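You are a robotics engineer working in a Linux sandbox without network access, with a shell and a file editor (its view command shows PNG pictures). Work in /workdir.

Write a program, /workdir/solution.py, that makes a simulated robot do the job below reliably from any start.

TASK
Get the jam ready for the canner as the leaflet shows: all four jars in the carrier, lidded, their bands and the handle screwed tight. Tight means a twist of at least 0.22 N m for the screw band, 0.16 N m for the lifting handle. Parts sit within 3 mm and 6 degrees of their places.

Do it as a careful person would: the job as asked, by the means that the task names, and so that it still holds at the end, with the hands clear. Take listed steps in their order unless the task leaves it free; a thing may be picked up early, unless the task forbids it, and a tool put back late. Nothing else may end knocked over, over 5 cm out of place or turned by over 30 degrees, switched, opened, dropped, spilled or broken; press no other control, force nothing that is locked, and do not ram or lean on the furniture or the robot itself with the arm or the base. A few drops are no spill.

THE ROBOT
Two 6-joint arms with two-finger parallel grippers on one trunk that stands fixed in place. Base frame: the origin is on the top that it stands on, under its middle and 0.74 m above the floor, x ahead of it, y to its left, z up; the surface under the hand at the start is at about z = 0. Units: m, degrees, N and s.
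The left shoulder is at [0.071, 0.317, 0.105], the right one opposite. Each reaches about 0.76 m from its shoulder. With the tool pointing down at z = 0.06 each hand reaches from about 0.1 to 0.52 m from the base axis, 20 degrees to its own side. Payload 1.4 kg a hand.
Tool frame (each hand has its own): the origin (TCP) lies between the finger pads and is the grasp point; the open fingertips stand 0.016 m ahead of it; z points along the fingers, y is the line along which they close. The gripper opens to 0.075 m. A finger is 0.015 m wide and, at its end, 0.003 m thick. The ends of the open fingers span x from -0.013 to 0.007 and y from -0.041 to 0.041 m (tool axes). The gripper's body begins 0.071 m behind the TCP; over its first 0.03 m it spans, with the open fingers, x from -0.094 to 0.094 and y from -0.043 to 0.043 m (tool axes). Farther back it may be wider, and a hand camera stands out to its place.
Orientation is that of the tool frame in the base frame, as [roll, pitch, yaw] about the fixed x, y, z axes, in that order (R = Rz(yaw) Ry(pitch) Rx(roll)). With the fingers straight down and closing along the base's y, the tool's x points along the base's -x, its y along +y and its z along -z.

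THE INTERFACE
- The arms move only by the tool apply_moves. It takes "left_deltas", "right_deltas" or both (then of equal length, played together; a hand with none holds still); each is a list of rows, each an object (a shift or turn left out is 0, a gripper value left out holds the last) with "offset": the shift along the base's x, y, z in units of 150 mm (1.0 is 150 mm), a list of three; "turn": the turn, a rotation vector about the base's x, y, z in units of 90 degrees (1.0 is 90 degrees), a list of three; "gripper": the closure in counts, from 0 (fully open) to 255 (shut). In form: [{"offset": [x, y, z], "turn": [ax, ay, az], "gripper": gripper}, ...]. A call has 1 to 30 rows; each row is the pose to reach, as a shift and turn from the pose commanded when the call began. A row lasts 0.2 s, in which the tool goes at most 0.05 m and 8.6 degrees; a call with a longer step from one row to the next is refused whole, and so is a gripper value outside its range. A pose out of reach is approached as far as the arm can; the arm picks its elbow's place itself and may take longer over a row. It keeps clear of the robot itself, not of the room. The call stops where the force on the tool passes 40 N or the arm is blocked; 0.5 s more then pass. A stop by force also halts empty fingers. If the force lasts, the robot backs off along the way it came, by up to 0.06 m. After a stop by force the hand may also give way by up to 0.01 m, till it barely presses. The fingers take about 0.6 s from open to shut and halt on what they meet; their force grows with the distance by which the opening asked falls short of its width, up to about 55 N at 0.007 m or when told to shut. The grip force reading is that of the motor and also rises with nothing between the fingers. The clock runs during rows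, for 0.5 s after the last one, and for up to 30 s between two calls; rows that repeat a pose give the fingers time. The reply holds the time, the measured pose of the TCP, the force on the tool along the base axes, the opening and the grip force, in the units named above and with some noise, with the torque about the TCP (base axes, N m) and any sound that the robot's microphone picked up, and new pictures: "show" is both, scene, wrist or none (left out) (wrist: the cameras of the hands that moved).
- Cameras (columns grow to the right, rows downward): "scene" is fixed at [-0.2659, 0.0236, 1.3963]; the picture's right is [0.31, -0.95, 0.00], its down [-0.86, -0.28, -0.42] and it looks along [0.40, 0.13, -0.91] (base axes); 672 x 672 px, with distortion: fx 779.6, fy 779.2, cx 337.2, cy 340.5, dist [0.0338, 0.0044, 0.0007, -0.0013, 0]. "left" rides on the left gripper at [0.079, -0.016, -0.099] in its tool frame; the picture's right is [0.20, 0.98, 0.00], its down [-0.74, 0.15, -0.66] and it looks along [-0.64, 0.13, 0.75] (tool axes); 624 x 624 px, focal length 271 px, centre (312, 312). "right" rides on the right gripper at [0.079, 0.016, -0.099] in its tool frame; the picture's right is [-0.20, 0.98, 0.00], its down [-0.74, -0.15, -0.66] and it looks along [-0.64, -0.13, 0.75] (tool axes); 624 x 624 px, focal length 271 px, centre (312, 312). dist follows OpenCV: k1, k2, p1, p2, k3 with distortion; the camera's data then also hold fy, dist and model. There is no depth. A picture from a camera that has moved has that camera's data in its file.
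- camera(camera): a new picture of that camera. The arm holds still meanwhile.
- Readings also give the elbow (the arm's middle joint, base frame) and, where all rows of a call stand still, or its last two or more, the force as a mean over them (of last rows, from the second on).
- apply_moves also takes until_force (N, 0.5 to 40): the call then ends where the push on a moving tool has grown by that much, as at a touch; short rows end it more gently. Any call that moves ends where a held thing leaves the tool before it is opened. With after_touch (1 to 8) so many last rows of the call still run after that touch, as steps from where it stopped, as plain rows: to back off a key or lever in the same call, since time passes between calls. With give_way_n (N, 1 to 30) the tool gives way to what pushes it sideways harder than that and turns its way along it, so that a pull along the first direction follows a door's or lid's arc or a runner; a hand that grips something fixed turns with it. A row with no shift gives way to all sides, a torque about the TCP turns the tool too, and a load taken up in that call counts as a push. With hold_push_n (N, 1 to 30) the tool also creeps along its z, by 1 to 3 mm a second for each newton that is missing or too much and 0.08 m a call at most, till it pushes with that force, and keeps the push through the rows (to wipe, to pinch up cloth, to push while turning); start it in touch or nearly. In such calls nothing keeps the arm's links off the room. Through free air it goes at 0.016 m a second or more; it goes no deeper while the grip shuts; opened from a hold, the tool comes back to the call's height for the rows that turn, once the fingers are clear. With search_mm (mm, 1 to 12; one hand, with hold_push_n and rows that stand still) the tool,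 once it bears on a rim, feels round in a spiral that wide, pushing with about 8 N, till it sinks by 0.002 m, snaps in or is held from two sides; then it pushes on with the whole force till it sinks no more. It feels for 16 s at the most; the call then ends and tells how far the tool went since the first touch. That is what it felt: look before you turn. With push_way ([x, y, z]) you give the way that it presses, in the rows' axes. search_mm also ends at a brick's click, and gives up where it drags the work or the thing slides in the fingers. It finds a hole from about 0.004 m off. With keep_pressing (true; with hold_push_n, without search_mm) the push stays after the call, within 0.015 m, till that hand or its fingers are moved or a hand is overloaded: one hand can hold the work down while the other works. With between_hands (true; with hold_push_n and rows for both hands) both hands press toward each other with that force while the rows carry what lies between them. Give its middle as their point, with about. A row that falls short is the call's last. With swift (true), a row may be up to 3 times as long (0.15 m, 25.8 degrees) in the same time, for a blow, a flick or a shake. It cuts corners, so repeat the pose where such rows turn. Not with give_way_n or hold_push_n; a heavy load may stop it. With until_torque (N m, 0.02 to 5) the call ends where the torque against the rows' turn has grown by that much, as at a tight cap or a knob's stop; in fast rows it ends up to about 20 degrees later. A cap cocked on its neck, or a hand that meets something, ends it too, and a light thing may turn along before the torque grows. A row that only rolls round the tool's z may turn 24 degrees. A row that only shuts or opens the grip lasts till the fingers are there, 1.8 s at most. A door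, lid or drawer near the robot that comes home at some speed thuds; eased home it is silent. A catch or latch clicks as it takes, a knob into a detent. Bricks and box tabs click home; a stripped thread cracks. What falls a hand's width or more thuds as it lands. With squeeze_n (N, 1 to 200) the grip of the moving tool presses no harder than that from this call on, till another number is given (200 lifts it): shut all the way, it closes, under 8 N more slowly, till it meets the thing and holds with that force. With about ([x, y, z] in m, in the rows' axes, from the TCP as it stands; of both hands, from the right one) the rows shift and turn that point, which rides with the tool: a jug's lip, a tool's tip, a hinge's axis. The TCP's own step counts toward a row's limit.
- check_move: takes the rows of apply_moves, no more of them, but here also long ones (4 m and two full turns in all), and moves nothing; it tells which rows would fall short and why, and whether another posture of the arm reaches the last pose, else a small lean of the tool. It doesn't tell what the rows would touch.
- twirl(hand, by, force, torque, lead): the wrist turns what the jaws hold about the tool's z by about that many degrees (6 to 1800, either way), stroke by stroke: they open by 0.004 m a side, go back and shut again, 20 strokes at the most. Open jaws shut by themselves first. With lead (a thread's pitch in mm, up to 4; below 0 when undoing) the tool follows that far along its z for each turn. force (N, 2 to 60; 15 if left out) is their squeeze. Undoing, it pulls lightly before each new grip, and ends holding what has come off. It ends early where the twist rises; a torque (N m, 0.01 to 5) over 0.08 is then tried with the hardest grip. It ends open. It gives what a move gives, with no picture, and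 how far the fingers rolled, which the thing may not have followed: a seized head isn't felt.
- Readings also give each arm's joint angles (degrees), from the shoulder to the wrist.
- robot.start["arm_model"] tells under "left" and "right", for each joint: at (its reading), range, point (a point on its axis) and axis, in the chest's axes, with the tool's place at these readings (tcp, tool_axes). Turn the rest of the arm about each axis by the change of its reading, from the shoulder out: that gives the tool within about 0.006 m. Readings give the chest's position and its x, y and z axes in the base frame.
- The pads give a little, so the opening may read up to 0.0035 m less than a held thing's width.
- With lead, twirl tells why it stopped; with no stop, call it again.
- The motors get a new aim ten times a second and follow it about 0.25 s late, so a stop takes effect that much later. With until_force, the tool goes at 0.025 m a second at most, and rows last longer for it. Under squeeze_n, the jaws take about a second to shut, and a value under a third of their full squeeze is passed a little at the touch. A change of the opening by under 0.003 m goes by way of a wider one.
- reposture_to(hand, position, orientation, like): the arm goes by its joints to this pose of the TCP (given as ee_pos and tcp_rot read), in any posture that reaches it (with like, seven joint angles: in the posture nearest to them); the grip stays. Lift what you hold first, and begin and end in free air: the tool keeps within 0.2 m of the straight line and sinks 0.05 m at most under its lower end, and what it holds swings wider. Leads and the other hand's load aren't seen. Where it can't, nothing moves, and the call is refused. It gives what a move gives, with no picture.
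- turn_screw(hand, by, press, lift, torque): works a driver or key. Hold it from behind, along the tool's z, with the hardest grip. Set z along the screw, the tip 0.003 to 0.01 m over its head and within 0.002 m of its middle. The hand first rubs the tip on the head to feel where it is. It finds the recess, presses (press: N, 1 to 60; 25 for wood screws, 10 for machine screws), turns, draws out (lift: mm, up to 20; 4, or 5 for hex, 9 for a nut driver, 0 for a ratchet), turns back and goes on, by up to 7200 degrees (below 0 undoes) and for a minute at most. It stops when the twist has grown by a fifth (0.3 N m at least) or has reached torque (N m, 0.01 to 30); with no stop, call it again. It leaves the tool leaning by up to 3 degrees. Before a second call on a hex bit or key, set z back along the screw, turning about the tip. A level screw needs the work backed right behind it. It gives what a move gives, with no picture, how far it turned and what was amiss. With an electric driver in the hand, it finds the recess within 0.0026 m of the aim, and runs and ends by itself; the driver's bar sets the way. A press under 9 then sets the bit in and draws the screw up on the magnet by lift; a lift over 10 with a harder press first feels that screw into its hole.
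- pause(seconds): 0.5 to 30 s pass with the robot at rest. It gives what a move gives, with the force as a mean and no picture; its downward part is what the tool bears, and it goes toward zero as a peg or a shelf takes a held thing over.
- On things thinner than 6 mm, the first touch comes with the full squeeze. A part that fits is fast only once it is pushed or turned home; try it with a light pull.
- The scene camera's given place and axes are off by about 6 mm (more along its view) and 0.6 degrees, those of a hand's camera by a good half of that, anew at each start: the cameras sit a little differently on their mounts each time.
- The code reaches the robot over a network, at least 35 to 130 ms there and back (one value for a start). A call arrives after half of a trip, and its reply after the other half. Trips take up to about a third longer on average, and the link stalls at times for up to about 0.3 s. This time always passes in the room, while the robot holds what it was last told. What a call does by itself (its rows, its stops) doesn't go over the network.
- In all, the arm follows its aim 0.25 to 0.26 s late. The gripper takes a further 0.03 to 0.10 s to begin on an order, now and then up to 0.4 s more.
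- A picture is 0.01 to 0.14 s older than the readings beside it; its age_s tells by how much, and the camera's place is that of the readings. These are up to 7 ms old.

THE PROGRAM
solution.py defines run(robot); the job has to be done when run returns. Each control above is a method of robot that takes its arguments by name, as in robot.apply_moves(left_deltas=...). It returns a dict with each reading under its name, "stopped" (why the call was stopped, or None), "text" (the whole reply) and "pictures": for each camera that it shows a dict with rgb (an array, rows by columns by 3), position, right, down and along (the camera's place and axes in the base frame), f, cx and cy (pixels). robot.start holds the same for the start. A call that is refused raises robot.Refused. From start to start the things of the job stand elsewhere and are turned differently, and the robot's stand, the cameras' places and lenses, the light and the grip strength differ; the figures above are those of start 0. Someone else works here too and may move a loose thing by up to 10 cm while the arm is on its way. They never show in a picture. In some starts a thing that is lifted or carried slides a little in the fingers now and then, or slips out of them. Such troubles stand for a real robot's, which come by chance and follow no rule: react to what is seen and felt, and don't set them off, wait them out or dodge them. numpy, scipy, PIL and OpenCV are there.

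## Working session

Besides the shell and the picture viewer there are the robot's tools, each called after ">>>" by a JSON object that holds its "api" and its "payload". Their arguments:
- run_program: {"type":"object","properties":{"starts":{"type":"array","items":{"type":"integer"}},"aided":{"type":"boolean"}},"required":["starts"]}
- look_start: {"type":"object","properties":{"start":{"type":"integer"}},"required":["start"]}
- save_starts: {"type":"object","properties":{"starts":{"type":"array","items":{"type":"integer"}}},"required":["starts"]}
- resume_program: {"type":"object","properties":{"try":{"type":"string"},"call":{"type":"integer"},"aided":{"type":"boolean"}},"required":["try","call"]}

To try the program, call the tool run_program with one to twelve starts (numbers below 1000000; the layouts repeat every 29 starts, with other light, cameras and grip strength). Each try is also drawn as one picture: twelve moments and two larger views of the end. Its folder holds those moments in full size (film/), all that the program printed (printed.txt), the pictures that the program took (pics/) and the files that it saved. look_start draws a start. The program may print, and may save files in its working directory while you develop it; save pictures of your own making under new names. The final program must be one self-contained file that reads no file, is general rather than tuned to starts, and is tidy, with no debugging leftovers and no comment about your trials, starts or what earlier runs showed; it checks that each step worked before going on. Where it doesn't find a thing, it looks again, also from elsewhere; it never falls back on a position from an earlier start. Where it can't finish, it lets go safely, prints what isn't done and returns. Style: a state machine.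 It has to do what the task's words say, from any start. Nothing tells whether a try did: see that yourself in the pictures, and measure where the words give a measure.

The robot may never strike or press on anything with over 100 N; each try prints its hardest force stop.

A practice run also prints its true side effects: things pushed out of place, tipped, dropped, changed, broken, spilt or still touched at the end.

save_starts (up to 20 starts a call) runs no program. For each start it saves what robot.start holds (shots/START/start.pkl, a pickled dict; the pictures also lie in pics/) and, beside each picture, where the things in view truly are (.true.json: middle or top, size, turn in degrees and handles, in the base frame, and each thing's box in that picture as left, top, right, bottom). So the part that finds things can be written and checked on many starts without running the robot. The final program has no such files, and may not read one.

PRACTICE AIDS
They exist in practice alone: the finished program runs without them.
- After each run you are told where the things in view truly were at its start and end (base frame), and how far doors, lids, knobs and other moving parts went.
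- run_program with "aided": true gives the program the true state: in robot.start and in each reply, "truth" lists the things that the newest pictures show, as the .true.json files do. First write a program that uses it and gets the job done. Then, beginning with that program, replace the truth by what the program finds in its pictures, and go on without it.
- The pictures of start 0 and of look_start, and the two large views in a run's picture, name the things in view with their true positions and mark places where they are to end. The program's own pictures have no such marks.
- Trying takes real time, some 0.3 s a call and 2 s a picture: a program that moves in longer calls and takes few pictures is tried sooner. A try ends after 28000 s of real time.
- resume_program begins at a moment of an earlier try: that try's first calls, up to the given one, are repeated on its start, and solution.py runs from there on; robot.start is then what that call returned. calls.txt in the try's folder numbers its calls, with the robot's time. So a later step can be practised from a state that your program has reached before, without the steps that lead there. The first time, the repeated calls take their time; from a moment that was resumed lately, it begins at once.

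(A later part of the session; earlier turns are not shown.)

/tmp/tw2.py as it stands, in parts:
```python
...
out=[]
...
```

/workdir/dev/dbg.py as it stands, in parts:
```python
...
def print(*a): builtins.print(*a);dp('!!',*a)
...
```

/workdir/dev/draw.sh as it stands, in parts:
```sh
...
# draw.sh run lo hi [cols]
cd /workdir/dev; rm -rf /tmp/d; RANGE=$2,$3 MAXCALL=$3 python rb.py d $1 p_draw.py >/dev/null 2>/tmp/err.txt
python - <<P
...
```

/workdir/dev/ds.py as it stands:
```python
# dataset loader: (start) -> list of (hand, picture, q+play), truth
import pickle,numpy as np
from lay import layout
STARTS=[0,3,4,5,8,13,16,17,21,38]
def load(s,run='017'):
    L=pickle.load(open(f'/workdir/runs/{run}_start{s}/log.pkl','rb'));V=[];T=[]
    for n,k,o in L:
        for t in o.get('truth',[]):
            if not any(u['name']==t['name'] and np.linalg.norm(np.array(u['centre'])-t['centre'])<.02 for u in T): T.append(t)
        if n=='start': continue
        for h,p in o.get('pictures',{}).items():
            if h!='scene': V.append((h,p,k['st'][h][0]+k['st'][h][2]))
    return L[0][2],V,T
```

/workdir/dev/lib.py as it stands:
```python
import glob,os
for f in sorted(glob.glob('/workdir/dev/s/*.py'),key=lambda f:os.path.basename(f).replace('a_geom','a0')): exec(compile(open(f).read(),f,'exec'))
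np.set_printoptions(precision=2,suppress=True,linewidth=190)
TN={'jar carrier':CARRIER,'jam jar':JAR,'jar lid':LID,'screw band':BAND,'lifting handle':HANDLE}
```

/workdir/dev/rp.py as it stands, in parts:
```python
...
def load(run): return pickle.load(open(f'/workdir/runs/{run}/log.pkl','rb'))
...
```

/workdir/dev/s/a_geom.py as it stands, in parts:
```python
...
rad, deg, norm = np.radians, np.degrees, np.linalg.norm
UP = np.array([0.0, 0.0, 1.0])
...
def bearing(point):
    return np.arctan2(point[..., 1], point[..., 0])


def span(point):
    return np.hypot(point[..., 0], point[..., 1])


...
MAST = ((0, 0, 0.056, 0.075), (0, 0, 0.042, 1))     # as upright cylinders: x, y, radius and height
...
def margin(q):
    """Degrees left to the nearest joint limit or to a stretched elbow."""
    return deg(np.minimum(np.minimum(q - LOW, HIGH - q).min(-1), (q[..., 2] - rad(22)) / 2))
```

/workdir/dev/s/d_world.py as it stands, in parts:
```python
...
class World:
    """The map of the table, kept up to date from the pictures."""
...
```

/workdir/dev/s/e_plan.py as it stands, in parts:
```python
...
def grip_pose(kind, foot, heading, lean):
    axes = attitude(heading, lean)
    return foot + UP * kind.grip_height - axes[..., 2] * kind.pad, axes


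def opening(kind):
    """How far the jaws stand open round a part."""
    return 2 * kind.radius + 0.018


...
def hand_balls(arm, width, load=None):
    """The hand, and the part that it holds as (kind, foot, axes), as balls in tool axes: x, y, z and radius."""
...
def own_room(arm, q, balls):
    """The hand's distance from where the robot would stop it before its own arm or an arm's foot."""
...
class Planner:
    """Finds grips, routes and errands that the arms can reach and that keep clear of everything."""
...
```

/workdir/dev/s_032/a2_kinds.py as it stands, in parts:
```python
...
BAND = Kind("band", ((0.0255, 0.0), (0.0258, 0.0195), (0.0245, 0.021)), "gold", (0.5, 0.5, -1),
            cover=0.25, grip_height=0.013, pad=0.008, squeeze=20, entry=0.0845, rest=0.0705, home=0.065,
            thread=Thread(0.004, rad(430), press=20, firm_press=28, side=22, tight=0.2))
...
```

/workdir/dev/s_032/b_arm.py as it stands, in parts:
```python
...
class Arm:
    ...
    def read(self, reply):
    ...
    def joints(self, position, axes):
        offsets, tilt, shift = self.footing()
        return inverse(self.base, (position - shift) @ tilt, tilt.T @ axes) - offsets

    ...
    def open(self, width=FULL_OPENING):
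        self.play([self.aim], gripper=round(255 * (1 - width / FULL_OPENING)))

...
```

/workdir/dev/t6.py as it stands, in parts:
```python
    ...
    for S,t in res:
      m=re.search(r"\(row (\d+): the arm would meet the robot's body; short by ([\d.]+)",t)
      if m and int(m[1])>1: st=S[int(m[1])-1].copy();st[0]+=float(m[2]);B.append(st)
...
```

```bash
cd /workdir/dev; cat > /tmp/g5.py <<'P'
import sys;sys.argv=['x'];import os,re;os.chdir('/workdir/dev');sys.path.insert(0,'.')
__name__='m';exec(open('pl1.py').read())
W=World(types.SimpleNamespace(start=st));P=Planner(W);W.belief.x[:]=0;W.belief.x[W.carrier]=[.4,.4,0];arm=W.arms[1]
balls=hand_balls(arm,opening(BAND))
for foot,lean,roll,t in pickle.load(open('../runs/034_start62/cm.pkl','rb')):
    h=bearing(foot-arm.base)+rad(roll);g=[]
    for z in (.03,0):
        p,a=grip_pose(BAND,foot+UP*z,h,rad(lean));q=arm.joints(p,a);hand=p+balls[:,:3]@a.T
        box=((abs(hand-arm.base)-[0.046,0.112,0.08]).max(-1)-balls[:,3]).min()
        m=min((np.maximum(span(hand)-r,hand[:,2]-hh)-balls[:,3]).min() for _,_,r,hh in MAST)
        g.append('own %4.0f box %4.0f mast %4.0f m%3.0f'%(own_room(arm,q,balls)*1e3,box*1e3,m*1e3,margin(q)))
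        if z==0: ok=min(own_room(arm,q,balls),m)
    if ok>-.012: print(foot[1],lean,roll,' | '.join(g),t[11:140].replace('would fall short','').replace('the arm would meet',''))
P
python /tmp/g5.py | cut -c1-220
```

```text
-0.152 -34 -90 own   -7 box   -7 mast   38 m 21 | own  -11 box  -11 mast   38 m 29 : row 1, 2, 4, 5 (row 1: joint 4 at its end (1 is at the shoulder); short by 0.04 m and 38.0 degrees; no clear po
-0.152 -34 -80 own   -4 box   -4 mast   37 m 19 | own   -4 box   -4 mast   31 m 27 : row 1, 2, 5 (row 1: joint 4 at its end (1 is at the shoulder); short by 0.042 m and 36.0 degrees; no clear post
-0.152 -34 -70 own   -2 box   -2 mast   34 m 17 | own   -2 box   -2 mast   27 m 24 : row 1, 2 (row 1: joint 4 at its end (1 is at the shoulder); short by 0.042 m and 35.0 degrees; another posture 
-0.152 -34 -60 own    1 box    1 mast   20 m 15 | own    1 box    1 mast   20 m 22 : row 1, 2 (row 1: joint 4 at its end (1 is at the shoulder); short by 0.044 m and 35.0 degrees; another posture 
-0.152 -34 -50 own    5 box    5 mast    3 m 13 | own    5 box    5 mast    3 m 20 : row 1, 2, 4, 5 (row 1: joint 4 at its end (1 is at the shoulder); short by 0.044 m and 36.0 degrees; no clear p
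-0.152 -34 30 own   10 box   10 mast  -11 m 10 | own   10 box   10 mast  -11 m 17 : row 1, 2, 3, 4, 5 (row 1: joint 4 at its end (1 is at the shoulder); short by 0.031 m and 48.0 degrees; no clea
-0.152 -34 40 own    5 box    5 mast   10 m 11 | own    5 box    5 mast   10 m 18 : row 1, 2, 3, 4, 5 (row 1: joint 4 at its end (1 is at the shoulder); short by 0.023 m and 40.0 degrees; no clea
-0.152 -34 50 own    0 box    0 mast   25 m 13 | own    0 box    0 mast   25 m 20 : row 1, 2, 3, 4, 5 (row 1: joint 4 at its end (1 is at the shoulder); short by 0.004 m and 8.0 degrees; another 
-0.152 -34 60 own   -4 box   -4 mast   35 m 15 | own   -4 box   -4 mast   28 m 15 : row 2 (row 2: joint 4 at its end (1 is at the shoulder); short by 0.115 m and 0.0 degrees; another posture of t
-0.152 -24 -90 own   -9 box   -9 mast   41 m 23 | own  -11 box  -11 mast   37 m 31 : row 1, 2, 4, 5 (row 1: joint 4 at its end (1 is at the shoulder); short by 0.032 m and 26.0 degrees; no clear p
-0.152 -24 -80 own   -5 box   -5 mast   39 m 22 | own   -7 box   -7 mast   33 m 30 : row 1, 2, 5 (row 1: joint 4 at its end (1 is at the shoulder); short by 0.031 m and 24.0 degrees; no clear post
-0.152 -24 -70 own   -1 box   -1 mast   34 m 20 | own   -1 box   -1 mast   33 m 28 : row 1, 2, 5 (row 1: joint 4 at its end (1 is at the shoulder); short by 0.032 m and 23.0 degrees; no clear post
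-0.152 -24 -60 own    2 box    2 mast   21 m 19 | own    2 box    2 mast   21 m 26 : row 1, 2 (row 1: joint 4 at its end (1 is at the shoulder); short by 0.033 m and 22.0 degrees; another posture 
-0.152 -24 -50 own    6 box    6 mast    2 m 18 | own    6 box    6 mast    2 m 25 : row 1, 2, 5 (row 1: joint 4 at its end (1 is at the shoulder); short by 0.033 m and 24.0 degrees; no clear post
-0.152 -24 30 own   11 box   11 mast   -2 m 16 | own   11 box   11 mast  -10 m 23 : row 1, 2, 3, 4, 5 (row 1: joint 4 at its end (1 is at the shoulder); short by 0.009 m and 15.0 degrees; no clea
-0.152 -24 40 own    5 box    5 mast   10 m 16 | own    5 box    5 mast   10 m 24 : row 2, 3, 4, 5 (row 2: joint 4 at its end (1 is at the shoulder); short by 0.133 m and 0.0 degrees; no clear po
-0.152 -24 50 own    0 box    0 mast   26 m 18 | own    0 box    0 mast   26 m 22 : row 2, 3, 4, 5 (row 2:  the robot's body; short by 0.08 m and 0.0 degrees; another posture of
-0.152 -24 60 own   -4 box   -4 mast   39 m 18 | own   -4 box   -4 mast   33 m 18 s in reach
-0.152 -12 -80 own   -8 box   -8 mast   43 m 24 | own  -10 box  -10 mast   38 m 32 : row 1, 5 (row 1: joint 4 at its end (1 is at the shoulder); short by 0.006 m and 4.0 degrees; no clear posture 
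-0.152 -12 -70 own   -4 box   -4 mast   35 m 24 | own   -5 box   -5 mast   34 m 32 : row 1, 5 (row 1: joint 4 at its end (1 is at the shoulder); short by 0.009 m and 5.0 degrees; no clear posture 
-0.152 -12 -60 own    1 box    1 mast   22 m 23 | own    0 box    0 mast   21 m 31 : row 1, 5 (row 1: joint 4 at its end (1 is at the shoulder); short by 0.01 m and 6.0 degrees; no clear posture r
-0.152 -12 -50 own    7 box    7 mast   12 m 23 | own    7 box    7 mast    2 m 30 : row 1 (row 1: joint 4 at its end (1 is at the shoulder); short by 0.01 m and 6.0 degrees; another posture of th
-0.152 -12 -40 own   12 box   12 mast    0 m 22 | own   12 box   12 mast   -4 m 30 : row 1, 5 (row 1: joint 4 at its end (1 is at the shoulder); short by 0.011 m and 7.0 degrees; no clear posture 
-0.152 -12 -30 own   18 box   18 mast   -7 m 22 | own   18 box   18 mast   -7 m 29 : row 1, 5 (row 1: joint 4 at its end (1 is at the shoulder); short by 0.009 m and 6.0 degrees; no clear posture 
-0.152 -12 -20 own   24 box   24 mast   -6 m 21 | own   24 box   24 mast   -6 m 29 : row 1, 5 (row 1: joint 4 at its end (1 is at the shoulder); short by 0.006 m and 6.0 degrees; no clear posture 
-0.152 -12 -10 own   27 box   27 mast   -2 m 21 | own   18 box   27 mast   -4 m 29 : row 1, 3, 4, 5 (row 1: joint 4 at its end (1 is at the shoulder); short by 0.003 m and 3.0 degrees; no clear po
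-0.152 -12 0 own   23 box   24 mast   -2 m 21 | own   12 box   24 mast   -4 m 29 : row 2, 3, 4, 5 (row 2:  the robot's body; short by 0.011 m and 0.0 degrees; no clear posture 
-0.152 -12 10 own   19 box   21 mast   -7 m 21 | own    8 box   21 mast   -7 m 29 : row 2, 3, 4, 5 (row 2:  the robot's body; short by 0.024 m and 0.0 degrees; no clear posture 
-0.152 -12 20 own   17 box   17 mast   -6 m 21 | own    8 box   17 mast   -6 m 29 : row 2, 3, 4, 5 (row 2:  the robot's body; short by 0.034 m and 0.0 degrees; no clear posture 
-0.152 -12 30 own   12 box   12 mast    6 m 22 | own   10 box   12 mast   -4 m 29 : row 2, 3, 4, 5 (row 2:  the robot's body; short by 0.036 m and 0.0 degrees; no clear posture 
-0.152 -12 40 own    6 box    6 mast   13 m 22 | own    6 box    6 mast    9 m 30 : row 2, 3, 4, 5 (row 2:  the robot's body; short by 0.03 m and 0.0 degrees; another posture of
-0.152 -12 50 own    1 box    1 mast   27 m 23 | own    1 box    1 mast   27 m 27 s in reach
-0.152 -12 60 own   -4 box   -4 mast   38 m 23 | own   -4 box   -4 mast   38 m 24 s in reach
-0.152 0 -70 own   -7 box   -7 mast   36 m 26 | own  -11 box  -11 mast   35 m 31 : row 5 (row 5:  the robot's body; short by 0.032 m and 0.0 degrees; no clear posture reaches t
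-0.152 0 -60 own   -3 box   -3 mast   29 m 26 | own   -6 box   -6 mast   20 m 32 : row 5 (row 5:  the robot's body; short by 0.024 m and 0.0 degrees; no clear posture reaches t
-0.152 0 -50 own    3 box    3 mast   19 m 27 | own   -2 box   -2 mast   13 m 33 : row 5 (row 5:  the robot's body; short by 0.006 m and 0.0 degrees; no clear posture reaches t
-0.152 0 -40 own    7 box    7 mast    9 m 27 | own    5 box    5 mast    8 m 34 s in reach
-0.152 0 -30 own   15 box   15 mast    7 m 27 | own   13 box   13 mast    7 m 35 s in reach
-0.152 0 -20 own   18 box   24 mast   12 m 28 | own    9 box   19 mast   12 m 35 s in reach
-0.152 0 -10 own    7 box   27 mast   16 m 28 | own   -4 box   19 mast   16 m 36 s in reach
-0.152 0 30 own    3 box   12 mast   12 m 27 | own   -9 box   11 mast   10 m 35 s in reach
-0.152 0 40 own    7 box    7 mast   24 m 27 | own    3 box    7 mast   16 m 34 s in reach
-0.152 0 50 own    1 box    1 mast   30 m 27 | own    1 box    1 mast   26 m 33 s in reach
-0.152 0 60 own   -3 box   -3 mast   41 m 26 | own   -3 box   -3 mast   39 m 31 s in reach
-0.152 8 -90 own   -8 box   -8 mast   45 m 24 | own   -8 box   -8 mast   44 m 29 : row 5 (row 5:  the robot's body; short by 0.03 m and 0.0 degrees; no clear posture reaches th
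-0.152 8 -60 own   -5 box   -5 mast   32 m 28 | own  -10 box  -10 mast   25 m 30 : row 4, 5 (row 4:  the robot's body; short by 0.007 m and 0.0 degrees; no clear posture reache
-0.152 8 -50 own   -0 box   -0 mast   23 m 29 | own   -7 box   -7 mast   18 m 30 : row 5 (row 5:  the robot's body; short by 0.023 m and 0.0 degrees; no clear posture reaches t
-0.152 8 -40 own    6 box    6 mast   17 m 30 | own   -2 box   -2 mast   16 m 30 s in reach
-0.152 8 -30 own    9 box    9 mast   19 m 31 | own    6 box    6 mast   19 m 30 s in reach
-0.152 8 -20 own    6 box   18 mast   25 m 31 | own    0 box    7 mast   25 m 30 s in reach
-0.152 8 40 own    4 box    4 mast   27 m 30 | own   -2 box   -0 mast   20 m 30 s in reach
-0.152 8 50 own   -0 box   -0 mast   34 m 29 | own   -2 box   -2 mast   28 m 30 s in reach
-0.152 8 60 own   -5 box   -5 mast   40 m 28 | own   -7 box   -7 mast   39 m 30 s in reach
-0.152 15 -90 own   -8 box   -8 mast   48 m 22 | own   -8 box   -8 mast   48 m 27 : row 5 (row 5:  the robot's body; short by 0.027 m and 0.0 degrees; no clear posture reaches t
-0.152 15 -50 own   -3 box   -3 mast   29 m 30 | own  -10 box  -10 mast   24 m 27 : row 5 (row 5:  the robot's body; short by 0.029 m and 0.0 degrees; no clear posture reaches t
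-0.152 15 -40 own    3 box    3 mast   27 m 32 | own   -9 box   -9 mast   24 m 26 : row 5 (row 5:  the robot's body; short by 0.015 m and 0.0 degrees; no clear posture reaches t
-0.152 15 -30 own    4 box    4 mast   30 m 32 | own   -1 box   -1 mast   28 m 26 s in reach
-0.152 15 -20 own   -2 box   13 mast   37 m 32 | own   -3 box    2 mast   34 m 26 s in reach
-0.152 15 40 own   -1 box    2 mast   32 m 32 | own   -6 box   -6 mast   25 m 26 s in reach
-0.152 15 50 own   -1 box   -1 mast   37 m 30 | own   -5 box   -5 mast   31 m 27 s in reach
-0.152 15 60 own   -8 box   -8 mast   42 m 28 | own  -12 box  -12 mast   39 m 27 : row 1, 5 (row 1: joint 4 at its end (1 is at the shoulder); short by 0.005 m and 12.0 degrees; no clear posture
-0.1 -24 -80 own   38 box   38 mast    6 m 23 | own   37 box   37 mast    3 m 31 : row 1, 2 (row 1: joint 4 at its end (1 is at the shoulder); short by 0.032 m and 26.0 degrees; another posture 
-0.1 -24 -60 own   51 box   51 mast    3 m 19 | own   51 box   51 mast   -3 m 26 : row 1, 2 (row 1: joint 4 at its end (1 is at the shoulder); short by 0.032 m and 23.0 degrees; another posture 
-0.1 -24 -40 own   58 box   58 mast   -8 m 15 | own   55 box   55 mast  -12 m 21 : row 1, 2, 4, 5 (row 1: joint 4 at its end (1 is at the shoulder); short by 0.033 m and 24.0 degrees; no clear p
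-0.1 0 -80 own   32 box   32 mast    4 m 29 | own   28 box   28 mast   -0 m 36 s in reach
-0.1 0 -60 own   38 box   38 mast    8 m 29 | own   35 box   35 mast    3 m 37 s in reach
-0.1 0 -40 own   48 box   48 mast   -5 m 29 | own   19 box   19 mast  -10 m 37 : row 5 (row 5:  the robot's body; short by 0.028 m and 0.0 degrees; no clear posture reaches t
-0.1 15 -80 own   28 box   28 mast    4 m 29 | own   23 box   23 mast   -3 m 37 s in reach
-0.1 15 -60 own   29 box   29 mast    7 m 34 | own   23 box   23 mast    6 m 35 s in reach
-0.1 15 -40 own   30 box   30 mast    2 m 37 | own   20 box   20 mast   -4 m 34 : row 5 (row 5:  the robot's body; short by 0.011 m and 0.0 degrees; no clear posture reaches t
-0.1 15 0 own   10 box   25 mast   -8 m 38 | own   -5 box   -5 mast   -8 m 33 s in reach
-0.1 15 20 own   10 box   25 mast   -3 m 39 | own   -5 box   -5 mast   -3 m 33 s in reach
```

```bash
cd /workdir; cat /tmp/tw2.py; python - <<'P'
import re,glob,numpy as np
for f in sorted(glob.glob('/workdir/runs/03[12]_*/out.txt')):
    t=open(f).read();kind=None;F=[]
    for l in t.split('\n'):
        if '===' in l: kind=l.split('=== ')[1].split()[0]
        if '] tighten' in l and kind=='band':
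            F+=[np.hypot(float(a),float(b)) for a,b in re.findall(r'\[\d+ (-?\d+)/(\d+) M',l)]
    print(f.split('/')[3],len(F),np.sort(F)[-6:].round(1),'stops',[l[:90] for l in t.split('\n') if l.startswith('!!') and 'stopped' in l and 'reach' not in l][:3])
P
```

```text
import glob,re,numpy as np
rows=[]
for f in sorted(glob.glob('/workdir/runs/03[12]_start*/out.txt')):
    cur=None
    for l in open(f):
        if 'choose ===' in l:
            m=re.search(r'=== (\w+) (\w+) lean (-?\d+).* to (\w+) .* r(\d+) roll',l);cur=dict(run=f.split('/')[-2],kind=m[1],arm=m[2][0],lean=m[3],r=int(m[5]),strokes=[]);rows.append(cur)
        elif '] tighten' in l and cur:
            S=[(int(a),int(b),int(c),float(d)) for a,b,c,d in re.findall(r'\[(\d+) (-?\d+)/(\d+) M(-?[\d.]+)',l)][1:]
            cur['strokes'].append((S,re.search(r'yaw (\S+) below (\S+) diff (\S+)',l).groups()))
out=[]
for c in rows:
    if c['kind']=='band' and len(c['strokes'])>1:
        idle=[s[3] for s in c['strokes'][0][0]];S=c['strokes'][-1][0]
        rises=[round(s[3]-idle[min(i,len(idle)-1)],2) for i,s in enumerate(S)]
        try: slip=(float(c['strokes'][-2][1][1])-float(c['strokes'][-1][1][1]))%360
        except: slip=-1
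        out.append((c['r'],c['run'],c['arm'],c['lean'],len(c['strokes']),'idle %.2f'%np.mean(idle),'F %d/%d'%(np.mean([s[1] for s in S]),np.mean([s[2] for s in S])),rises[-5:],'jarslip',slip))
for o in sorted(out): print(*o)
031_start12 0 [] stops []
031_start14 62 [36.9 36.9 37.  37.6 37.7 38.4] stops []
031_start15 69 [33.3 33.3 33.3 33.3 33.8 33.8] stops []
031_start16 64 [35.6 35.8 35.8 36.1 36.2 37.8] stops []
031_start17 63 [36.2 36.2 36.2 36.4 36.9 38. ] stops []
031_start18 93 [37.2 37.6 37.6 37.6 38.3 38.3] stops ['!! carry: the left arm was stopped: stopped in row 8 (left hand): the held thing left the ', '!! carry: the left arm was stopped: stopped in row 8 (left hand): the held thing left the ', '!! carry: the right arm was stopped: stopped in row 7 (right hand): the held thing left th']
031_start20 67 [35.  35.5 35.5 35.6 36.9 37.2] stops ['!! carry: the left arm was stopped: stopped in row 9 (left hand): the held thing left the ']
031_start22 59 [36.4 36.6 36.7 36.8 36.9 37.8] stops ['!! carry: the left arm was stopped: stopped in row 8 (left hand): the held thing left the ']
031_start23 61 [35.8 36.1 36.4 36.8 36.9 37. ] stops []
031_start24 60 [37.  37.5 37.6 37.6 38.4 38.4] stops []
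031_start34 67 [35.6 35.6 36.1 36.2 36.8 36.8] stops ['!! tighten: the right arm was stopped: stopped in row 6 (right hand): the arm was blocked;', '!! tighten: the right arm was stopped: stopped in row 3 (right hand): the arm was blocked;', '!! tighten: the right arm was stopped: stopped in row 3 (right hand): the arm was blocked;']
031_start36 62 [36.4 36.7 36.9 36.9 37.  38.3] stops []
032_start12 61 [36.9 37.2 37.2 37.6 38.  38.8] stops ['!! carry: the left arm was stopped: stopped in row 16 (left hand): the held thing left the', '!! carry: the left arm was stopped: stopped in row 17 (left hand): the held thing left the']
032_start60 60 [35.5 35.6 36.1 36.1 36.1 36.1] stops []
032_start62 68 [35.  35.6 36.2 36.4 36.4 36.6] stops []
032_start66 62 [34.8 35.4 36.1 36.9 36.9 36.9] stops []
032_start69 49 [32.2 32.2 32.4 32.8 33.  33. ] stops ['!! tighten: the right arm was stopped: stopped in row 3 (right hand): the arm was blocked;', '!! tighten: the right arm was stopped: stopped in row 3 (right hand): the arm was blocked;', '!! tighten: the right arm was stopped: stopped in row 3 (right hand): the arm was blocked;']
032_start71 63 [35.5 35.6 35.6 36.1 36.1 36.2] stops []
032_start74 63 [35.5 35.5 36.1 36.1 36.1 36.1] stops []
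032_start76 63 [35.8 36.2 36.2 36.4 36.9 37. ] stops []
032_start77 65 [36.2 36.2 36.2 36.4 36.6 38.3] stops []
032_start79 69 [36.1 36.1 36.2 36.2 36.2 36.9] stops []
032_start83 63 [32.8 32.8 33.  33.3 33.3 33.3] stops []
032_start86 62 [35.5 35.8 36.2 36.2 36.4 37. ] stops []
```

```bash
cd /workdir; python /tmp/tw2.py | cut -c1-200 | tail -100
```

```text
163 032_start86 l 0 3 idle 0.07 F 26/16 [0.24, 0.19, 0.22] jarslip 25.0
175 032_start86 l 0 2 idle 0.10 F 25/19 [-0.01, 0.0, 0.07, 0.29, 0.27] jarslip 14.0
182 032_start62 l 8 3 idle 0.14 F 26/17 [0.18, 0.21, 0.2, 0.16, 0.25] jarslip 48.0
186 031_start20 l 8 3 idle 0.18 F 26/18 [0.17, 0.22, 0.2, 0.22] jarslip 39.0
197 032_start77 r 8 3 idle 0.11 F 26/21 [0.25, 0.3, 0.24] jarslip 29.0
216 032_start77 r 8 2 idle 0.09 F 25/21 [0.09, 0.22, 0.19, 0.19, 0.16] jarslip 38.0
221 031_start16 r 8 2 idle 0.17 F 26/18 [0.03, 0.06, 0.21, 0.29, 0.28] jarslip 25.0
223 032_start74 r 8 2 idle 0.15 F 25/19 [-0.14, 0.03, 0.19, 0.26, 0.26] jarslip 24.0
232 032_start62 l 8 2 idle 0.05 F 26/21 [0.0, -0.01, 0.15, 0.31, 0.27] jarslip 16.0
234 031_start20 l 8 2 idle 0.04 F 26/20 [0.03, 0.1, 0.23, 0.25, 0.32] jarslip 24.0
237 031_start16 r 8 2 idle 0.14 F 26/17 [-0.02, 0.01, 0.22, 0.26, 0.28] jarslip 23.0
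239 032_start74 r 8 2 idle 0.11 F 28/20 [0.04, 0.1, 0.13, 0.3, 0.32] jarslip 16.0
246 032_start71 l 8 2 idle 0.04 F 26/21 [-0.03, -0.02, 0.25, 0.27, 0.31] jarslip 23.0
252 032_start12 l 15 2 idle 0.07 F 28/22 [0.0, 0.15, 0.2, 0.25, 0.32] jarslip 25.0
256 032_start86 l 8 2 idle 0.10 F 27/20 [-0.07, 0.14, 0.21, 0.24, 0.22] jarslip 25.0
263 032_start86 l 15 2 idle 0.07 F 27/21 [-0.04, -0.04, 0.09, 0.29, 0.25] jarslip 15.0
264 031_start17 l 15 2 idle 0.02 F 27/21 [0.01, 0.04, 0.28, 0.25, 0.21] jarslip 23.0
267 032_start79 l 15 3 idle 0.21 F 25/15 [0.23, 0.18, 0.2] jarslip 30.0
274 031_start18 l 15 7 idle 0.27 F 25/15 [0.14, 0.13, 0.16, 0.12, 0.12] jarslip 79.0
274 032_start76 l 8 2 idle 0.13 F 25/19 [-0.04, 0.08, 0.19, 0.24, 0.21] jarslip 27.0
275 032_start62 l 15 2 idle 0.18 F 27/16 [-0.03, 0.07, 0.18, 0.26, 0.25] jarslip 24.0
276 031_start20 l 8 2 idle -0.01 F 26/20 [0.0, -0.02, 0.06, 0.3, 0.25] jarslip 12.0
278 032_start71 l 15 2 idle 0.17 F 26/15 [0.01, 0.11, 0.23, 0.18, 0.28] jarslip 25.0
279 032_start79 l 0 2 idle 0.08 F 25/17 [0.01, 0.12, 0.17, 0.25, 0.2] jarslip 26.0
281 032_start66 l 15 2 idle 0.01 F 25/19 [0.01, 0.12, 0.26, 0.21, 0.23] jarslip 24.0
282 031_start15 l 15 2 idle 0.19 F 27/18 [0.02, -0.07, 0.11, 0.27, 0.26] jarslip 12.0
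282 031_start15 l 15 3 idle 0.19 F 26/16 [0.17, 0.31, 0.24] jarslip 30.0
283 032_start12 l 22 2 idle 0.22 F 28/17 [-0.02, 0.01, 0.24, 0.22, 0.3] jarslip 23.0
283 032_start60 l 22 2 idle -0.01 F 25/22 [0.09, 0.09, 0.26, 0.23, 0.29] jarslip 24.0
288 032_start83 l 22 2 idle 0.23 F 26/16 [0.01, 0.09, 0.27, 0.21, 0.19] jarslip 23.0
290 031_start14 l 15 2 idle 0.15 F 28/19 [0.01, -0.01, 0.18, 0.24, 0.29] jarslip 17.0
290 032_start77 r 15 2 idle 0.04 F 27/21 [0.0, 0.09, 0.25, 0.26, 0.25] jarslip 24.0
303 032_start77 r 15 2 idle 0.06 F 27/22 [-0.03, 0.02, 0.08, 0.32, 0.25] jarslip 15.0
308 032_start62 l 15 2 idle 0.17 F 26/18 [0.02, 0.03, 0.22, 0.24, 0.23] jarslip 25.0
309 031_start20 l 22 2 idle 0.24 F 26/16 [-0.05, -0.03, 0.22, 0.23, 0.19] jarslip 17.0
309 032_start60 l 15 2 idle 0.04 F 26/20 [0.0, -0.02, 0.13, 0.28, 0.27] jarslip 18.0
311 032_start66 l 15 2 idle 0.17 F 26/16 [0.0, 0.1, 0.19, 0.18, 0.26] jarslip 25.0
315 031_start16 r 15 2 idle 0.02 F 26/21 [-0.04, 0.06, 0.1, 0.28, 0.25] jarslip 14.0
315 031_start22 l 15 2 idle -0.01 F 27/22 [0.03, 0.05, 0.06, 0.3, 0.33] jarslip 15.0
317 031_start17 r 8 2 idle 0.13 F 26/19 [-0.03, 0.14, 0.2, 0.21, 0.24] jarslip 28.0
317 032_start74 r 15 2 idle 0.07 F 25/22 [-0.03, -0.04, 0.21, 0.26, 0.26] jarslip 13.0
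318 032_start83 l 15 2 idle 0.18 F 26/17 [0.04, 0.14, 0.19, 0.23, 0.21] jarslip 27.0
321 031_start14 l 15 2 idle 0.09 F 27/23 [-0.05, 0.08, 0.26, 0.17, 0.24] jarslip 21.0
326 031_start16 r 15 2 idle 0.04 F 26/21 [0.03, -0.03, 0.04, 0.23, 0.34] jarslip 12.0
328 032_start74 r 15 2 idle 0.05 F 26/20 [0.01, 0.02, 0.18, 0.24, 0.27] jarslip 17.0
330 031_start18 l 15 2 idle 0.25 F 29/18 [-0.06, -0.05, 0.16, 0.29, 0.29] jarslip 12.0
330 031_start24 l 15 2 idle 0.16 F 27/18 [0.0, 0.08, 0.25, 0.22, 0.23] jarslip 24.0
330 032_start76 l 15 2 idle 0.05 F 27/21 [-0.04, 0.04, 0.13, 0.28, 0.25] jarslip 15.0
335 031_start36 l 15 2 idle 0.04 F 26/21 [0.05, -0.01, 0.07, 0.28, 0.3] jarslip 14.0
338 032_start71 l 15 2 idle 0.16 F 25/17 [-0.04, 0.11, 0.24, 0.17, 0.26] jarslip 24.0
344 032_start12 l 15 2 idle 0.17 F 26/18 [0.01, 0.01, 0.07, 0.29, 0.29] jarslip 16.0
358 032_start76 l 15 2 idle 0.14 F 25/16 [-0.08, 0.01, 0.19, 0.27, 0.22] jarslip 17.0
359 031_start23 r 15 2 idle 0.03 F 25/21 [-0.03, 0.02, 0.12, 0.25, 0.26] jarslip 14.0
360 032_start79 l 15 2 idle 0.17 F 24/17 [-0.07, 0.11, 0.24, 0.25, 0.29] jarslip 27.0
362 031_start24 l 22 2 idle 0.06 F 28/23 [-0.01, -0.09, 0.1, 0.26, 0.25] jarslip 17.0
363 032_start71 l 29 2 idle 0.01 F 26/21 [0.04, 0.05, 0.13, 0.3, 0.22] jarslip 16.0
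367 032_start79 l 29 2 idle -0.01 F 27/22 [-0.01, 0.07, 0.27, 0.22, 0.23] jarslip 25.0
368 032_start12 l 22 2 idle 0.19 F 26/18 [0.0, 0.06, 0.24, 0.25, 0.15] jarslip 22.0
371 031_start22 l 15 2 idle 0.02 F 25/21 [0.06, 0.03, 0.17, 0.22, 0.37] jarslip 12.0
374 031_start15 l 15 2 idle 0.18 F 25/17 [0.0, 0.07, 0.23, 0.21, 0.28] jarslip 24.0
374 032_start66 l 15 2 idle 0.05 F 24/19 [-0.03, 0.0, 0.14, 0.29, 0.29] jarslip 17.0
375 031_start15 l 15 2 idle 0.19 F 26/18 [-0.08, -0.02, 0.21, 0.21, 0.21] jarslip 26.0
376 032_start60 l 15 2 idle 0.08 F 24/19 [-0.02, 0.0, 0.18, 0.25, 0.25] jarslip 16.0
379 031_start34 l 15 2 idle 0.07 F 25/20 [0.0, 0.11, 0.17, 0.24, 0.25] jarslip 27.0
379 032_start83 l 15 2 idle 0.18 F 25/17 [-0.02, 0.03, 0.18, 0.29, 0.29] jarslip 25.0
382 031_start14 l 15 2 idle 0.14 F 25/18 [0.0, 0.13, 0.18, 0.25, 0.22] jarslip 27.0
383 031_start17 r 15 2 idle 0.04 F 28/20 [-0.02, 0.11, 0.24, 0.22, 0.19] jarslip 27.0
392 031_start17 r 15 2 idle 0.16 F 26/18 [0.07, 0.06, 0.28, 0.24, 0.22] jarslip 24.0
395 032_start60 l 15 2 idle 0.05 F 26/20 [-0.06, -0.01, 0.15, 0.24, 0.25] jarslip 19.0
397 032_start66 l 15 2 idle 0.06 F 24/19 [-0.06, 0.01, 0.16, 0.25, 0.29] jarslip 18.0
399 031_start22 l 29 2 idle 0.24 F 25/16 [-0.01, -0.05, 0.25, 0.24, 0.22] jarslip 18.0
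399 031_start36 l 22 2 idle 0.08 F 27/22 [-0.03, 0.07, 0.24, 0.22, 0.25] jarslip 26.0
402 032_start69 l 15 2 idle 0.18 F 26/17 [0.0, 0.07, 0.2, 0.24, 0.23] jarslip 23.0
403 032_start76 l 15 2 idle 0.04 F 26/21 [0.01, 0.07, 0.19, 0.3, 0.33] jarslip 26.0
403 032_start83 l 15 2 idle 0.22 F 25/16 [-0.03, -0.02, 0.17, 0.24, 0.26] jarslip 23.0
404 031_start23 l 15 2 idle 0.09 F 25/19 [0.02, 0.01, 0.2, 0.21, 0.2] jarslip 20.0
405 031_start18 l 29 2 idle 0.03 F 27/23 [-0.02, -0.01, 0.0, 0.32, 0.29] jarslip 13.0
406 031_start14 l 22 2 idle 0.06 F 27/22 [-0.04, -0.03, 0.2, 0.31, 0.28] jarslip 18.0
415 031_start36 l 15 2 idle 0.07 F 26/21 [-0.09, -0.01, 0.2, 0.24, 0.2] jarslip 25.0
416 031_start34 r 15 2 idle 0.05 F 25/20 [0.05, 0.01, 0.17, 0.32, 0.29] jarslip 15.0
421 031_start24 l 22 2 idle 0.19 F 27/17 [-0.04, -0.04, 0.07, 0.26, 0.29] jarslip 16.0
426 031_start23 r 15 2 idle 0.05 F 25/21 [-0.02, 0.09, 0.22, 0.23, 0.17] jarslip 25.0
433 031_start23 r 15 2 idle 0.04 F 25/20 [0.01, 0.01, 0.15, 0.24, 0.25] jarslip 17.0
433 032_start69 r 15 2 idle 0.16 F 25/17 [0.2, 0.17, 0.2, 0.23, 0.28] jarslip 44.0
443 031_start22 l 22 2 idle 0.02 F 26/22 [-0.06, -0.06, 0.16, 0.24, 0.21] jarslip 17.0
448 031_start24 l 22 2 idle 0.07 F 27/23 [-0.01, 0.11, 0.15, 0.28, 0.27] jarslip 27.0
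455 031_start34 l 22 3 idle 0.06 F 25/19 [0.01, 0.17, 0.21, 0.28] jarslip 18.0
467 031_start36 l 22 2 idle 0.04 F 26/21 [-0.06, 0.08, 0.26, 0.16, 0.32] jarslip 25.0
489 032_start69 l 29 2 idle 0.02 F 21/18 [0.09, 0.14, 0.17, 0.26, 0.24] jarslip 35.0
491 031_start34 r 22 2 idle 0.03 F 21/17 [0.21, 0.2, 0.21] jarslip 23.0
```

```bash
cd /workdir/dev; sed -n '/def find_carrier/,/def match_dots/p' s/d_world.py; grep -n "" ../runs/032_start77/out.txt | sed -n '/tighten/,$p' | grep -v settle | cut -c1-250 | sed -n '1,75p'; cat mock.py
```

```text
    def find_carrier(self, view):
        """By its dots if this arm has found them there before; else by its outline first."""
        spots = view.spots()
        if view.arm in self.attuned and self.fit_dots(view, self.match_dots(view, spots, np.zeros(1), 14)[0], 3):
            return
        known = [self.centre()] if self.carrier_seen_in else []
        traces = [(*traced, foot) for foot in known + list(view.hints(CARRIER)) if (traced := view.trace(CARRIER, foot))]
        if not traces:
            return
        marks, share, foot = max(traces, key=lambda trace: trace[1])
        if not (known and share > 0.25 and self.fit_standing(view, marks, self.carrier[:2], CREEP[:2] if share > 0.5 else None)):
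            if share < 0.5:
                return
            self.belief.loosen(view.arm.errors, 3 * ARM_PLAY)
            self.belief.reset(self.carrier, np.r_[foot[:2], self.belief.x[self.carrier[2]]], [0.05, 0.05, 1.0])
            self.fit_standing(view, marks, self.carrier[:2])
            self.attuned.clear()
        self.carrier_seen_in = view
        marks, change = self.match_dots(view, spots, rad(np.arange(-45, 45, 0.5)), 3)
        if len(marks.points) >= 2 * 5:
            if not self.attuned:
                self.belief.reset(self.carrier[2:], self.belief.x[self.carrier[2]] + change, rad(30))
            self.fit_dots(view, marks, 5)

    def match_dots(self, view, spots, changes, reach):
149:[287 816s] tighten turned 430 w 0.0505 [350 16/11 M-0.08 z-8] [360 26/21 M0.06 z-12] [370 29/21 M0.01 z-12] [380 27/21 M0.03 z-12] [390 32/21 M0.06 z-12] [400 27/23 M0.04 z-10] [410 27/23 M0.06 z-10] [420 27/24 M0.02 z-10] [430 27/24 M0.07 z-10] 
150:[290 822s] regrip turned 430 w 0.0502 
151:    text 298 ['taken']
152:[299 833s] tighten turned 490 w 0.0505 [430 16/13 M-0.11 z-9] [440 26/20 M0.06 z-13] [450 28/21 M0.01 z-13] [460 27/21 M0.12 z-13] [470 27/23 M0.31 z-13] [480 27/24 M0.30 z-11] [490 27/22 M0.31 z-11] yaw 131.0 below 137.0 diff 354.0 car (array([ 
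153:[301 835s] release 
154:[302 838s] check share None measured (array([-1. , -0.1,  0.8]), False) true (array([-0.3, -1. , -0.5]), 0) yaw 128.0 below 134.0 diff 354.0
155:[302 838s] choose === band right lean 15 from [ 394.2 -534.1] r408 roll -50 to 0 [ 312.3 -132.3] r303 roll -50 stroke [ 90. -90.  30. -50.] 22 cost -0.4
156:[306 850s] approach seen-true [ 1.4  0.1 -0.5]
159:[311 861s] grasp 
160:[312 863s] lift w 0.0508 grip [-0.8  0.2  7.8] tilt [ 0.2 -0.8] sd [0.5 0.2 0.8] held True abs [ 0.5 -1.7  0.3] truetilt 1
161:[314 872s] carry w 0.0508 grip [-0.7  0.3  7.4] tilt [ 0.2 -0.4] sd [0.4 0.1 0.7] held True REL [-0.1 -0.3  0.4] dots True car True truetilt 1
163:[317 876s] place off [-1.  -1.  -0.3] F [-0.2  1.1  6.8] -> engage
164:[320 884s] engage turned 0 w 0.0505 
165:[324 896s] screw turned 180 w 0.0505 [0 18/1 M-0.10 z-2] [180 19/2 M0.09 z-4]
166:[324 896s] tug None
167:[328 906s] regrip turned 180 w 0.0505 
168:[332 917s] screw turned 350 w 0.0505 [180 18/1 M-0.01 z-4] [350 17/2 M0.06 z-6]
169:[332 917s] tug None
170:[335 924s] regrip turned 350 w 0.0502 
171:    text 345 ['taken']
172:[346 938s] tighten turned 430 w 0.0505 [350 17/11 M-0.08 z-8] [360 24/22 M0.08 z-12] [370 28/22 M0.04 z-12] [380 28/22 M0.06 z-12] [390 30/21 M0.06 z-12] [400 28/23 M0.06 z-10] [410 28/22 M0.07 z-10] [420 26/24 M0.07 z-11] [430 26/22 M0.00 z-10] 
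173:[349 944s] regrip turned 430 w 0.0505 
174:    text 356 ['taken']
175:[357 953s] tighten turned 480 w 0.0505 [430 17/11 M-0.02 z-9] [440 25/22 M0.05 z-13] [450 28/21 M0.06 z-13] [460 27/22 M0.14 z-13] [470 28/22 M0.38 z-13] [480 28/23 M0.31 z-11] yaw -16.0 below 15.0 diff 329.0 car (array([ 281., -190.]), 107.0) ja
176:[359 956s] release 
177:[360 958s] check share None measured (array([-0.6, -0.8,  0.4]), False) true (array([ 0. , -1.3, -0.5]), 0) yaw -19.0 below 12.0 diff 329.0
178:[360 958s] choose === band right lean 8 from [ 339.4 -647.5] r446 roll -50 to 2 [ 250.1 -247.5] r197 roll -50 stroke [ 90. -90.  10. -50.] 22 cost 0.2
179:[364 973s] approach seen-true [ 0.3 -2.1 -0.5]
182:[368 982s] grasp 
183:[369 984s] lift w 0.0508 grip [0.1 0.2 7. ] tilt [-0.1 -0.8] sd [0.5 0.2 0.8] held True abs [ 0.3 -1.7  0.7] truetilt 1
184:[371 993s] carry w 0.0508 grip [0.1 0.2 7. ] tilt [ 0.  -0.7] sd [0.4 0.1 0.7] held True REL [-0.   0.2  0.4] dots True car True truetilt 1
186:[375 1000s] place off [-0.6 -1.  -0.1] F [1.4 0.6 6. ] -> engage
187:[378 1008s] engage turned 0 w 0.0502 
188:[382 1020s] screw turned 180 w 0.0502 [0 16/2 M-0.04 z-2] [180 21/2 M0.08 z-3]
189:[382 1020s] tug None
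190:[386 1029s] regrip turned 180 w 0.0502 
191:[390 1041s] screw turned 360 w 0.0502 [180 19/2 M-0.05 z-3] [360 18/0 M0.08 z-6]
192:[390 1041s] tug None
193:[393 1048s] regrip turned 360 w 0.0502 
194:    text 401 ['taken']
195:[402 1059s] tighten turned 420 w 0.0502 [360 19/11 M-0.02 z-6] [370 24/21 M0.13 z-9] [380 28/21 M0.10 z-9] [390 27/22 M0.12 z-9] [400 28/21 M0.10 z-9] [410 25/21 M0.10 z-7] [420 22/21 M0.13 z-7] yaw -172.0 below -32.0 diff 220.0 car (array([ 281.
196:[405 1064s] regrip turned 420 w 0.0502 
197:    text 413 ['taken']
198:[414 1075s] tighten turned 480 w 0.0502 [420 19/12 M0.02 z-7] [430 23/21 M0.09 z-9] [440 28/20 M0.08 z-9] [450 25/22 M0.10 z-9] [460 27/21 M0.24 z-9] [470 23/22 M0.32 z-9] [480 25/21 M0.36 z-7] yaw 129.0 below -47.0 diff 176.0 car (array([ 281., 
199:[417 1081s] regrip turned 480 w 0.0499 
200:    text 422 ['taken']
201:[423 1088s] tighten turned 510 w 0.0499 [480 19/13 M-0.09 z-7] [490 23/21 M0.38 z-9] [500 29/21 M0.40 z-10] [510 26/21 M0.36 z-9] yaw 100.0 below -76.0 diff 176.0 car (array([ 281., -189.]), 107.0) jar (array([-0. ,  1.3,  5. ]), 0) gaps [  2.1  
202:[425 1090s] release 
203:[426 1093s] check share None measured (array([-0.8, -0.4,  0.3]), False) true (array([-1. ,  0.3, -0.5]), 0) yaw 96.0 below -80.0 diff 176.0
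204:[426 1093s] choose === band right lean 15 from [ 160.2 -667.8] r381 roll -50 to 1 [ 222.6 -157.8] r216 roll -50 stroke [ 90. -90.  10. -50.] 22 cost 0.3
205:!! approach: the band isn't where it was
206:[433 1116s] recover -> choose
207:[433 1116s] choose === band right lean 8 from [ 159.2 -668.5] r382 roll 0 to 1 [ 222.6 -157.6] r216 roll 0 stroke [ 90. -90.  20. -50.] 22 cost 0.2
208:[436 1126s] approach seen-true [ 0.5 -1.1 -0.5]
211:[445 1145s] grasp 
212:[446 1147s] lift w 0.0505 grip [-0.1  0.2  8.9] tilt [ 0.2 -0.1] sd [0.5 0.2 0.8] held True abs [ 0.2 -1.5  0.3] truetilt 0
213:[449 1159s] carry w 0.0505 grip [-0.2  0.1  8.8] tilt [ 0.2 -0.2] sd [0.4 0.1 0.7] held True REL [-0.2 -1.1  0.3] dots True car True truetilt 1
215:[455 1170s] place off [-0.9  0.1 -0. ] F [0.8 0.5 6.6] -> engage
216:[457 1176s] engage turned 0 w 0.0499 
217:[461 1188s] screw turned 180 w 0.0499 [0 18/1 M-0.10 z-1] [180 19/2 M0.05 z-3]
218:[461 1188s] tug None
219:[465 1198s] regrip turned 180 w 0.0499 
220:[469 1210s] screw turned 360 w 0.0499 [180 20/1 M-0.05 z-4] [360 19/2 M0.07 z-6]
221:[469 1210s] tug None
222:[472 1216s] regrip turned 360 w 0.0505 
223:    text 481 ['taken']
224:[482 1228s] tighten turned 430 w 0.0505 [360 17/12 M0.01 z-6] [370 25/21 M0.09 z-10] [380 26/22 M0.09 z-11] [390 27/22 M0.04 z-9] [400 29/22 M0.08 z-9] [410 23/20 M0.12 z-9] [420 25/22 M0.08 z-9] [430 24/21 M0.12 z-7] yaw 142.0 below 87.0 diff 55
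225:[485 1234s] regrip turned 430 w 0.0499 
226:    text 494 ['taken']
227:[495 1246s] tighten turned 500 w 0.0502 [430 19/12 M-0.09 z-8] [440 24/21 M0.05 z-11] [450 28/22 M0.04 z-11] [460 28/23 M0.13 z-10] [470 24/20 M0.30 z-10] [480 25/22 M0.31 z-8] [490 24/21 M0.27 z-8] [500 22/20 M0.28 z-8] yaw 71.0 below 49.0 diff 
228:!! regrip: the jaws didn't close on the band
229:[498 1252s] recover -> tug
230:[498 1252s] tug None
231:!! regrip: the jaws didn't close on the band
232:[501 1256s] recover -> tug
# flow test of the state machine on an ideal fake robot, perception stubbed, with injected stops
import sys,random,collections
sys.argv,ARGS=sys.argv[:1],sys.argv[1:]
exec(open('pl1.py').read().split("if __name__")[0]);exec(open('s/f_job.py').read())
class Fake:
    class Refused(Exception): pass
    def __init__(s,p):
        s.start=st;s.p=p;s.n=0;s.w={h:.075 for h in('left','right')}
        s.pose={h:(np.array(st[h+'_ee_pos']),Rotation.from_euler('xyz',st[h+'_tcp_rot'],degrees=True).as_matrix()) for h in('left','right')}
        s.cmd=dict(s.pose)
    def reply(s,stop=None):
        o=dict(st);o.update(stopped=stop,text='');e=s.job.errand
        for h,(p,R) in s.pose.items():
            o[h+'_ee_pos']=list(p);o[h+'_tcp_rot']=list(Rotation.from_matrix(R).as_euler('xyz',degrees=True));o[h+'_grip_width']=s.w[h]
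            o[h+'_moment']=[0,0,.45 if e and e.thing.kind.thread and e.turned>e.thing.kind.thread.free_run+1 else .05];o[h+'_ft_force']=[0,0,30]
        return o
    def reposture_to(s,hand,**k): s.cmd[hand]=s.pose[hand];return s.reply()
    def apply_moves(s,show='none',squeeze_n=None,**k):
        (h,rows),=k.items();h=h.split('_')[0];s.n+=1;p,R=s.cmd[h];assert len(rows)<=30;lp,lR=p,R
        for r in rows:
            P,RR=p+np.array(r['offset'])*.15,rot(np.array(r['turn'])*rad(90))@R
            if norm(P-lp)>.05 or norm(rotvec(RR@lR.T))>rad(8.6): raise s.Refused('step')
            lp,lR=P,RR
            if 'gripper' in r: s.w[h]=max(.075*(1-r['gripper']/255),2*s.job.errand.thing.kind.radius-.001 if r['gripper']==255 else 0)
        s.cmd[h]=lp,lR;a=[a for a in s.job.world.arms if a.name==h][0];q=inverse(a.base,lp,lR)-a.strain(a.q,a.wrench);d=q-a.q
        s.pose[h]=forward(a.base,a.q+np.sign(d)*np.maximum(abs(d)-friction_lag(a.base,q,d),0))
        if random.random()<s.p:
            if random.random()<.15 and s.job.world.held and not s.job.errand.turned:
                s.w[h]=0;W=s.job.world;W.loose.append(s.job.errand.thing)
            s.cmd=dict(s.pose);return s.reply('force')
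        return s.reply()
class V:
    def __init__(s,arm,pic): s.arm=arm
    def shows(s,k,f): return True
    def measure(s,k,f): return (f+[.003,0,0],True) if random.random()<PC else None if random.random()<PC else (f,False)
View=V
def fc(s,v): s.carrier_seen_in=v;s.attuned=set(s.arms)
def mt(s,v):
    for t in s.loose: t.seen_in=v
World.find_carrier=fc;World.map_table=mt;World.find_held=lambda s,v:True;World.find_leaflet=lambda s:None
_rel=Job.release
def release(s):
    e=s.errand
    if e.seat is None: s.world.loose.append(Thing(e.thing.kind,s.world.belief.add(e.spot[:2],[0,0])))
    return _rel(s)
Job.release=release
k,p,PC=int(ARGS[0]),float(ARGS[1]),float(ARGS[2]);random.seed(int(ARGS[3]) if len(ARGS)>3 else 0)
r=Fake(p);j=Job(r);j.world=world_of(k);j.planner.world=j.world;r.job=j
for a in j.world.arms: a.robot=r
C=collections.Counter()
for n in 'choose approach grasp lift carry place engage screw tug regrip tighten release check refit recover finish'.split():
    def w(n,f=getattr(Job,n)):
        def g(s):
            C[n]+=1
            if n=='tug': s.errand.caught=s.errand.caught or random.random()<.6
            return f(s)
        g.__name__=n;setattr(Job,n,g)
    w(n)
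j.run();print(r.n,dict(C))
```

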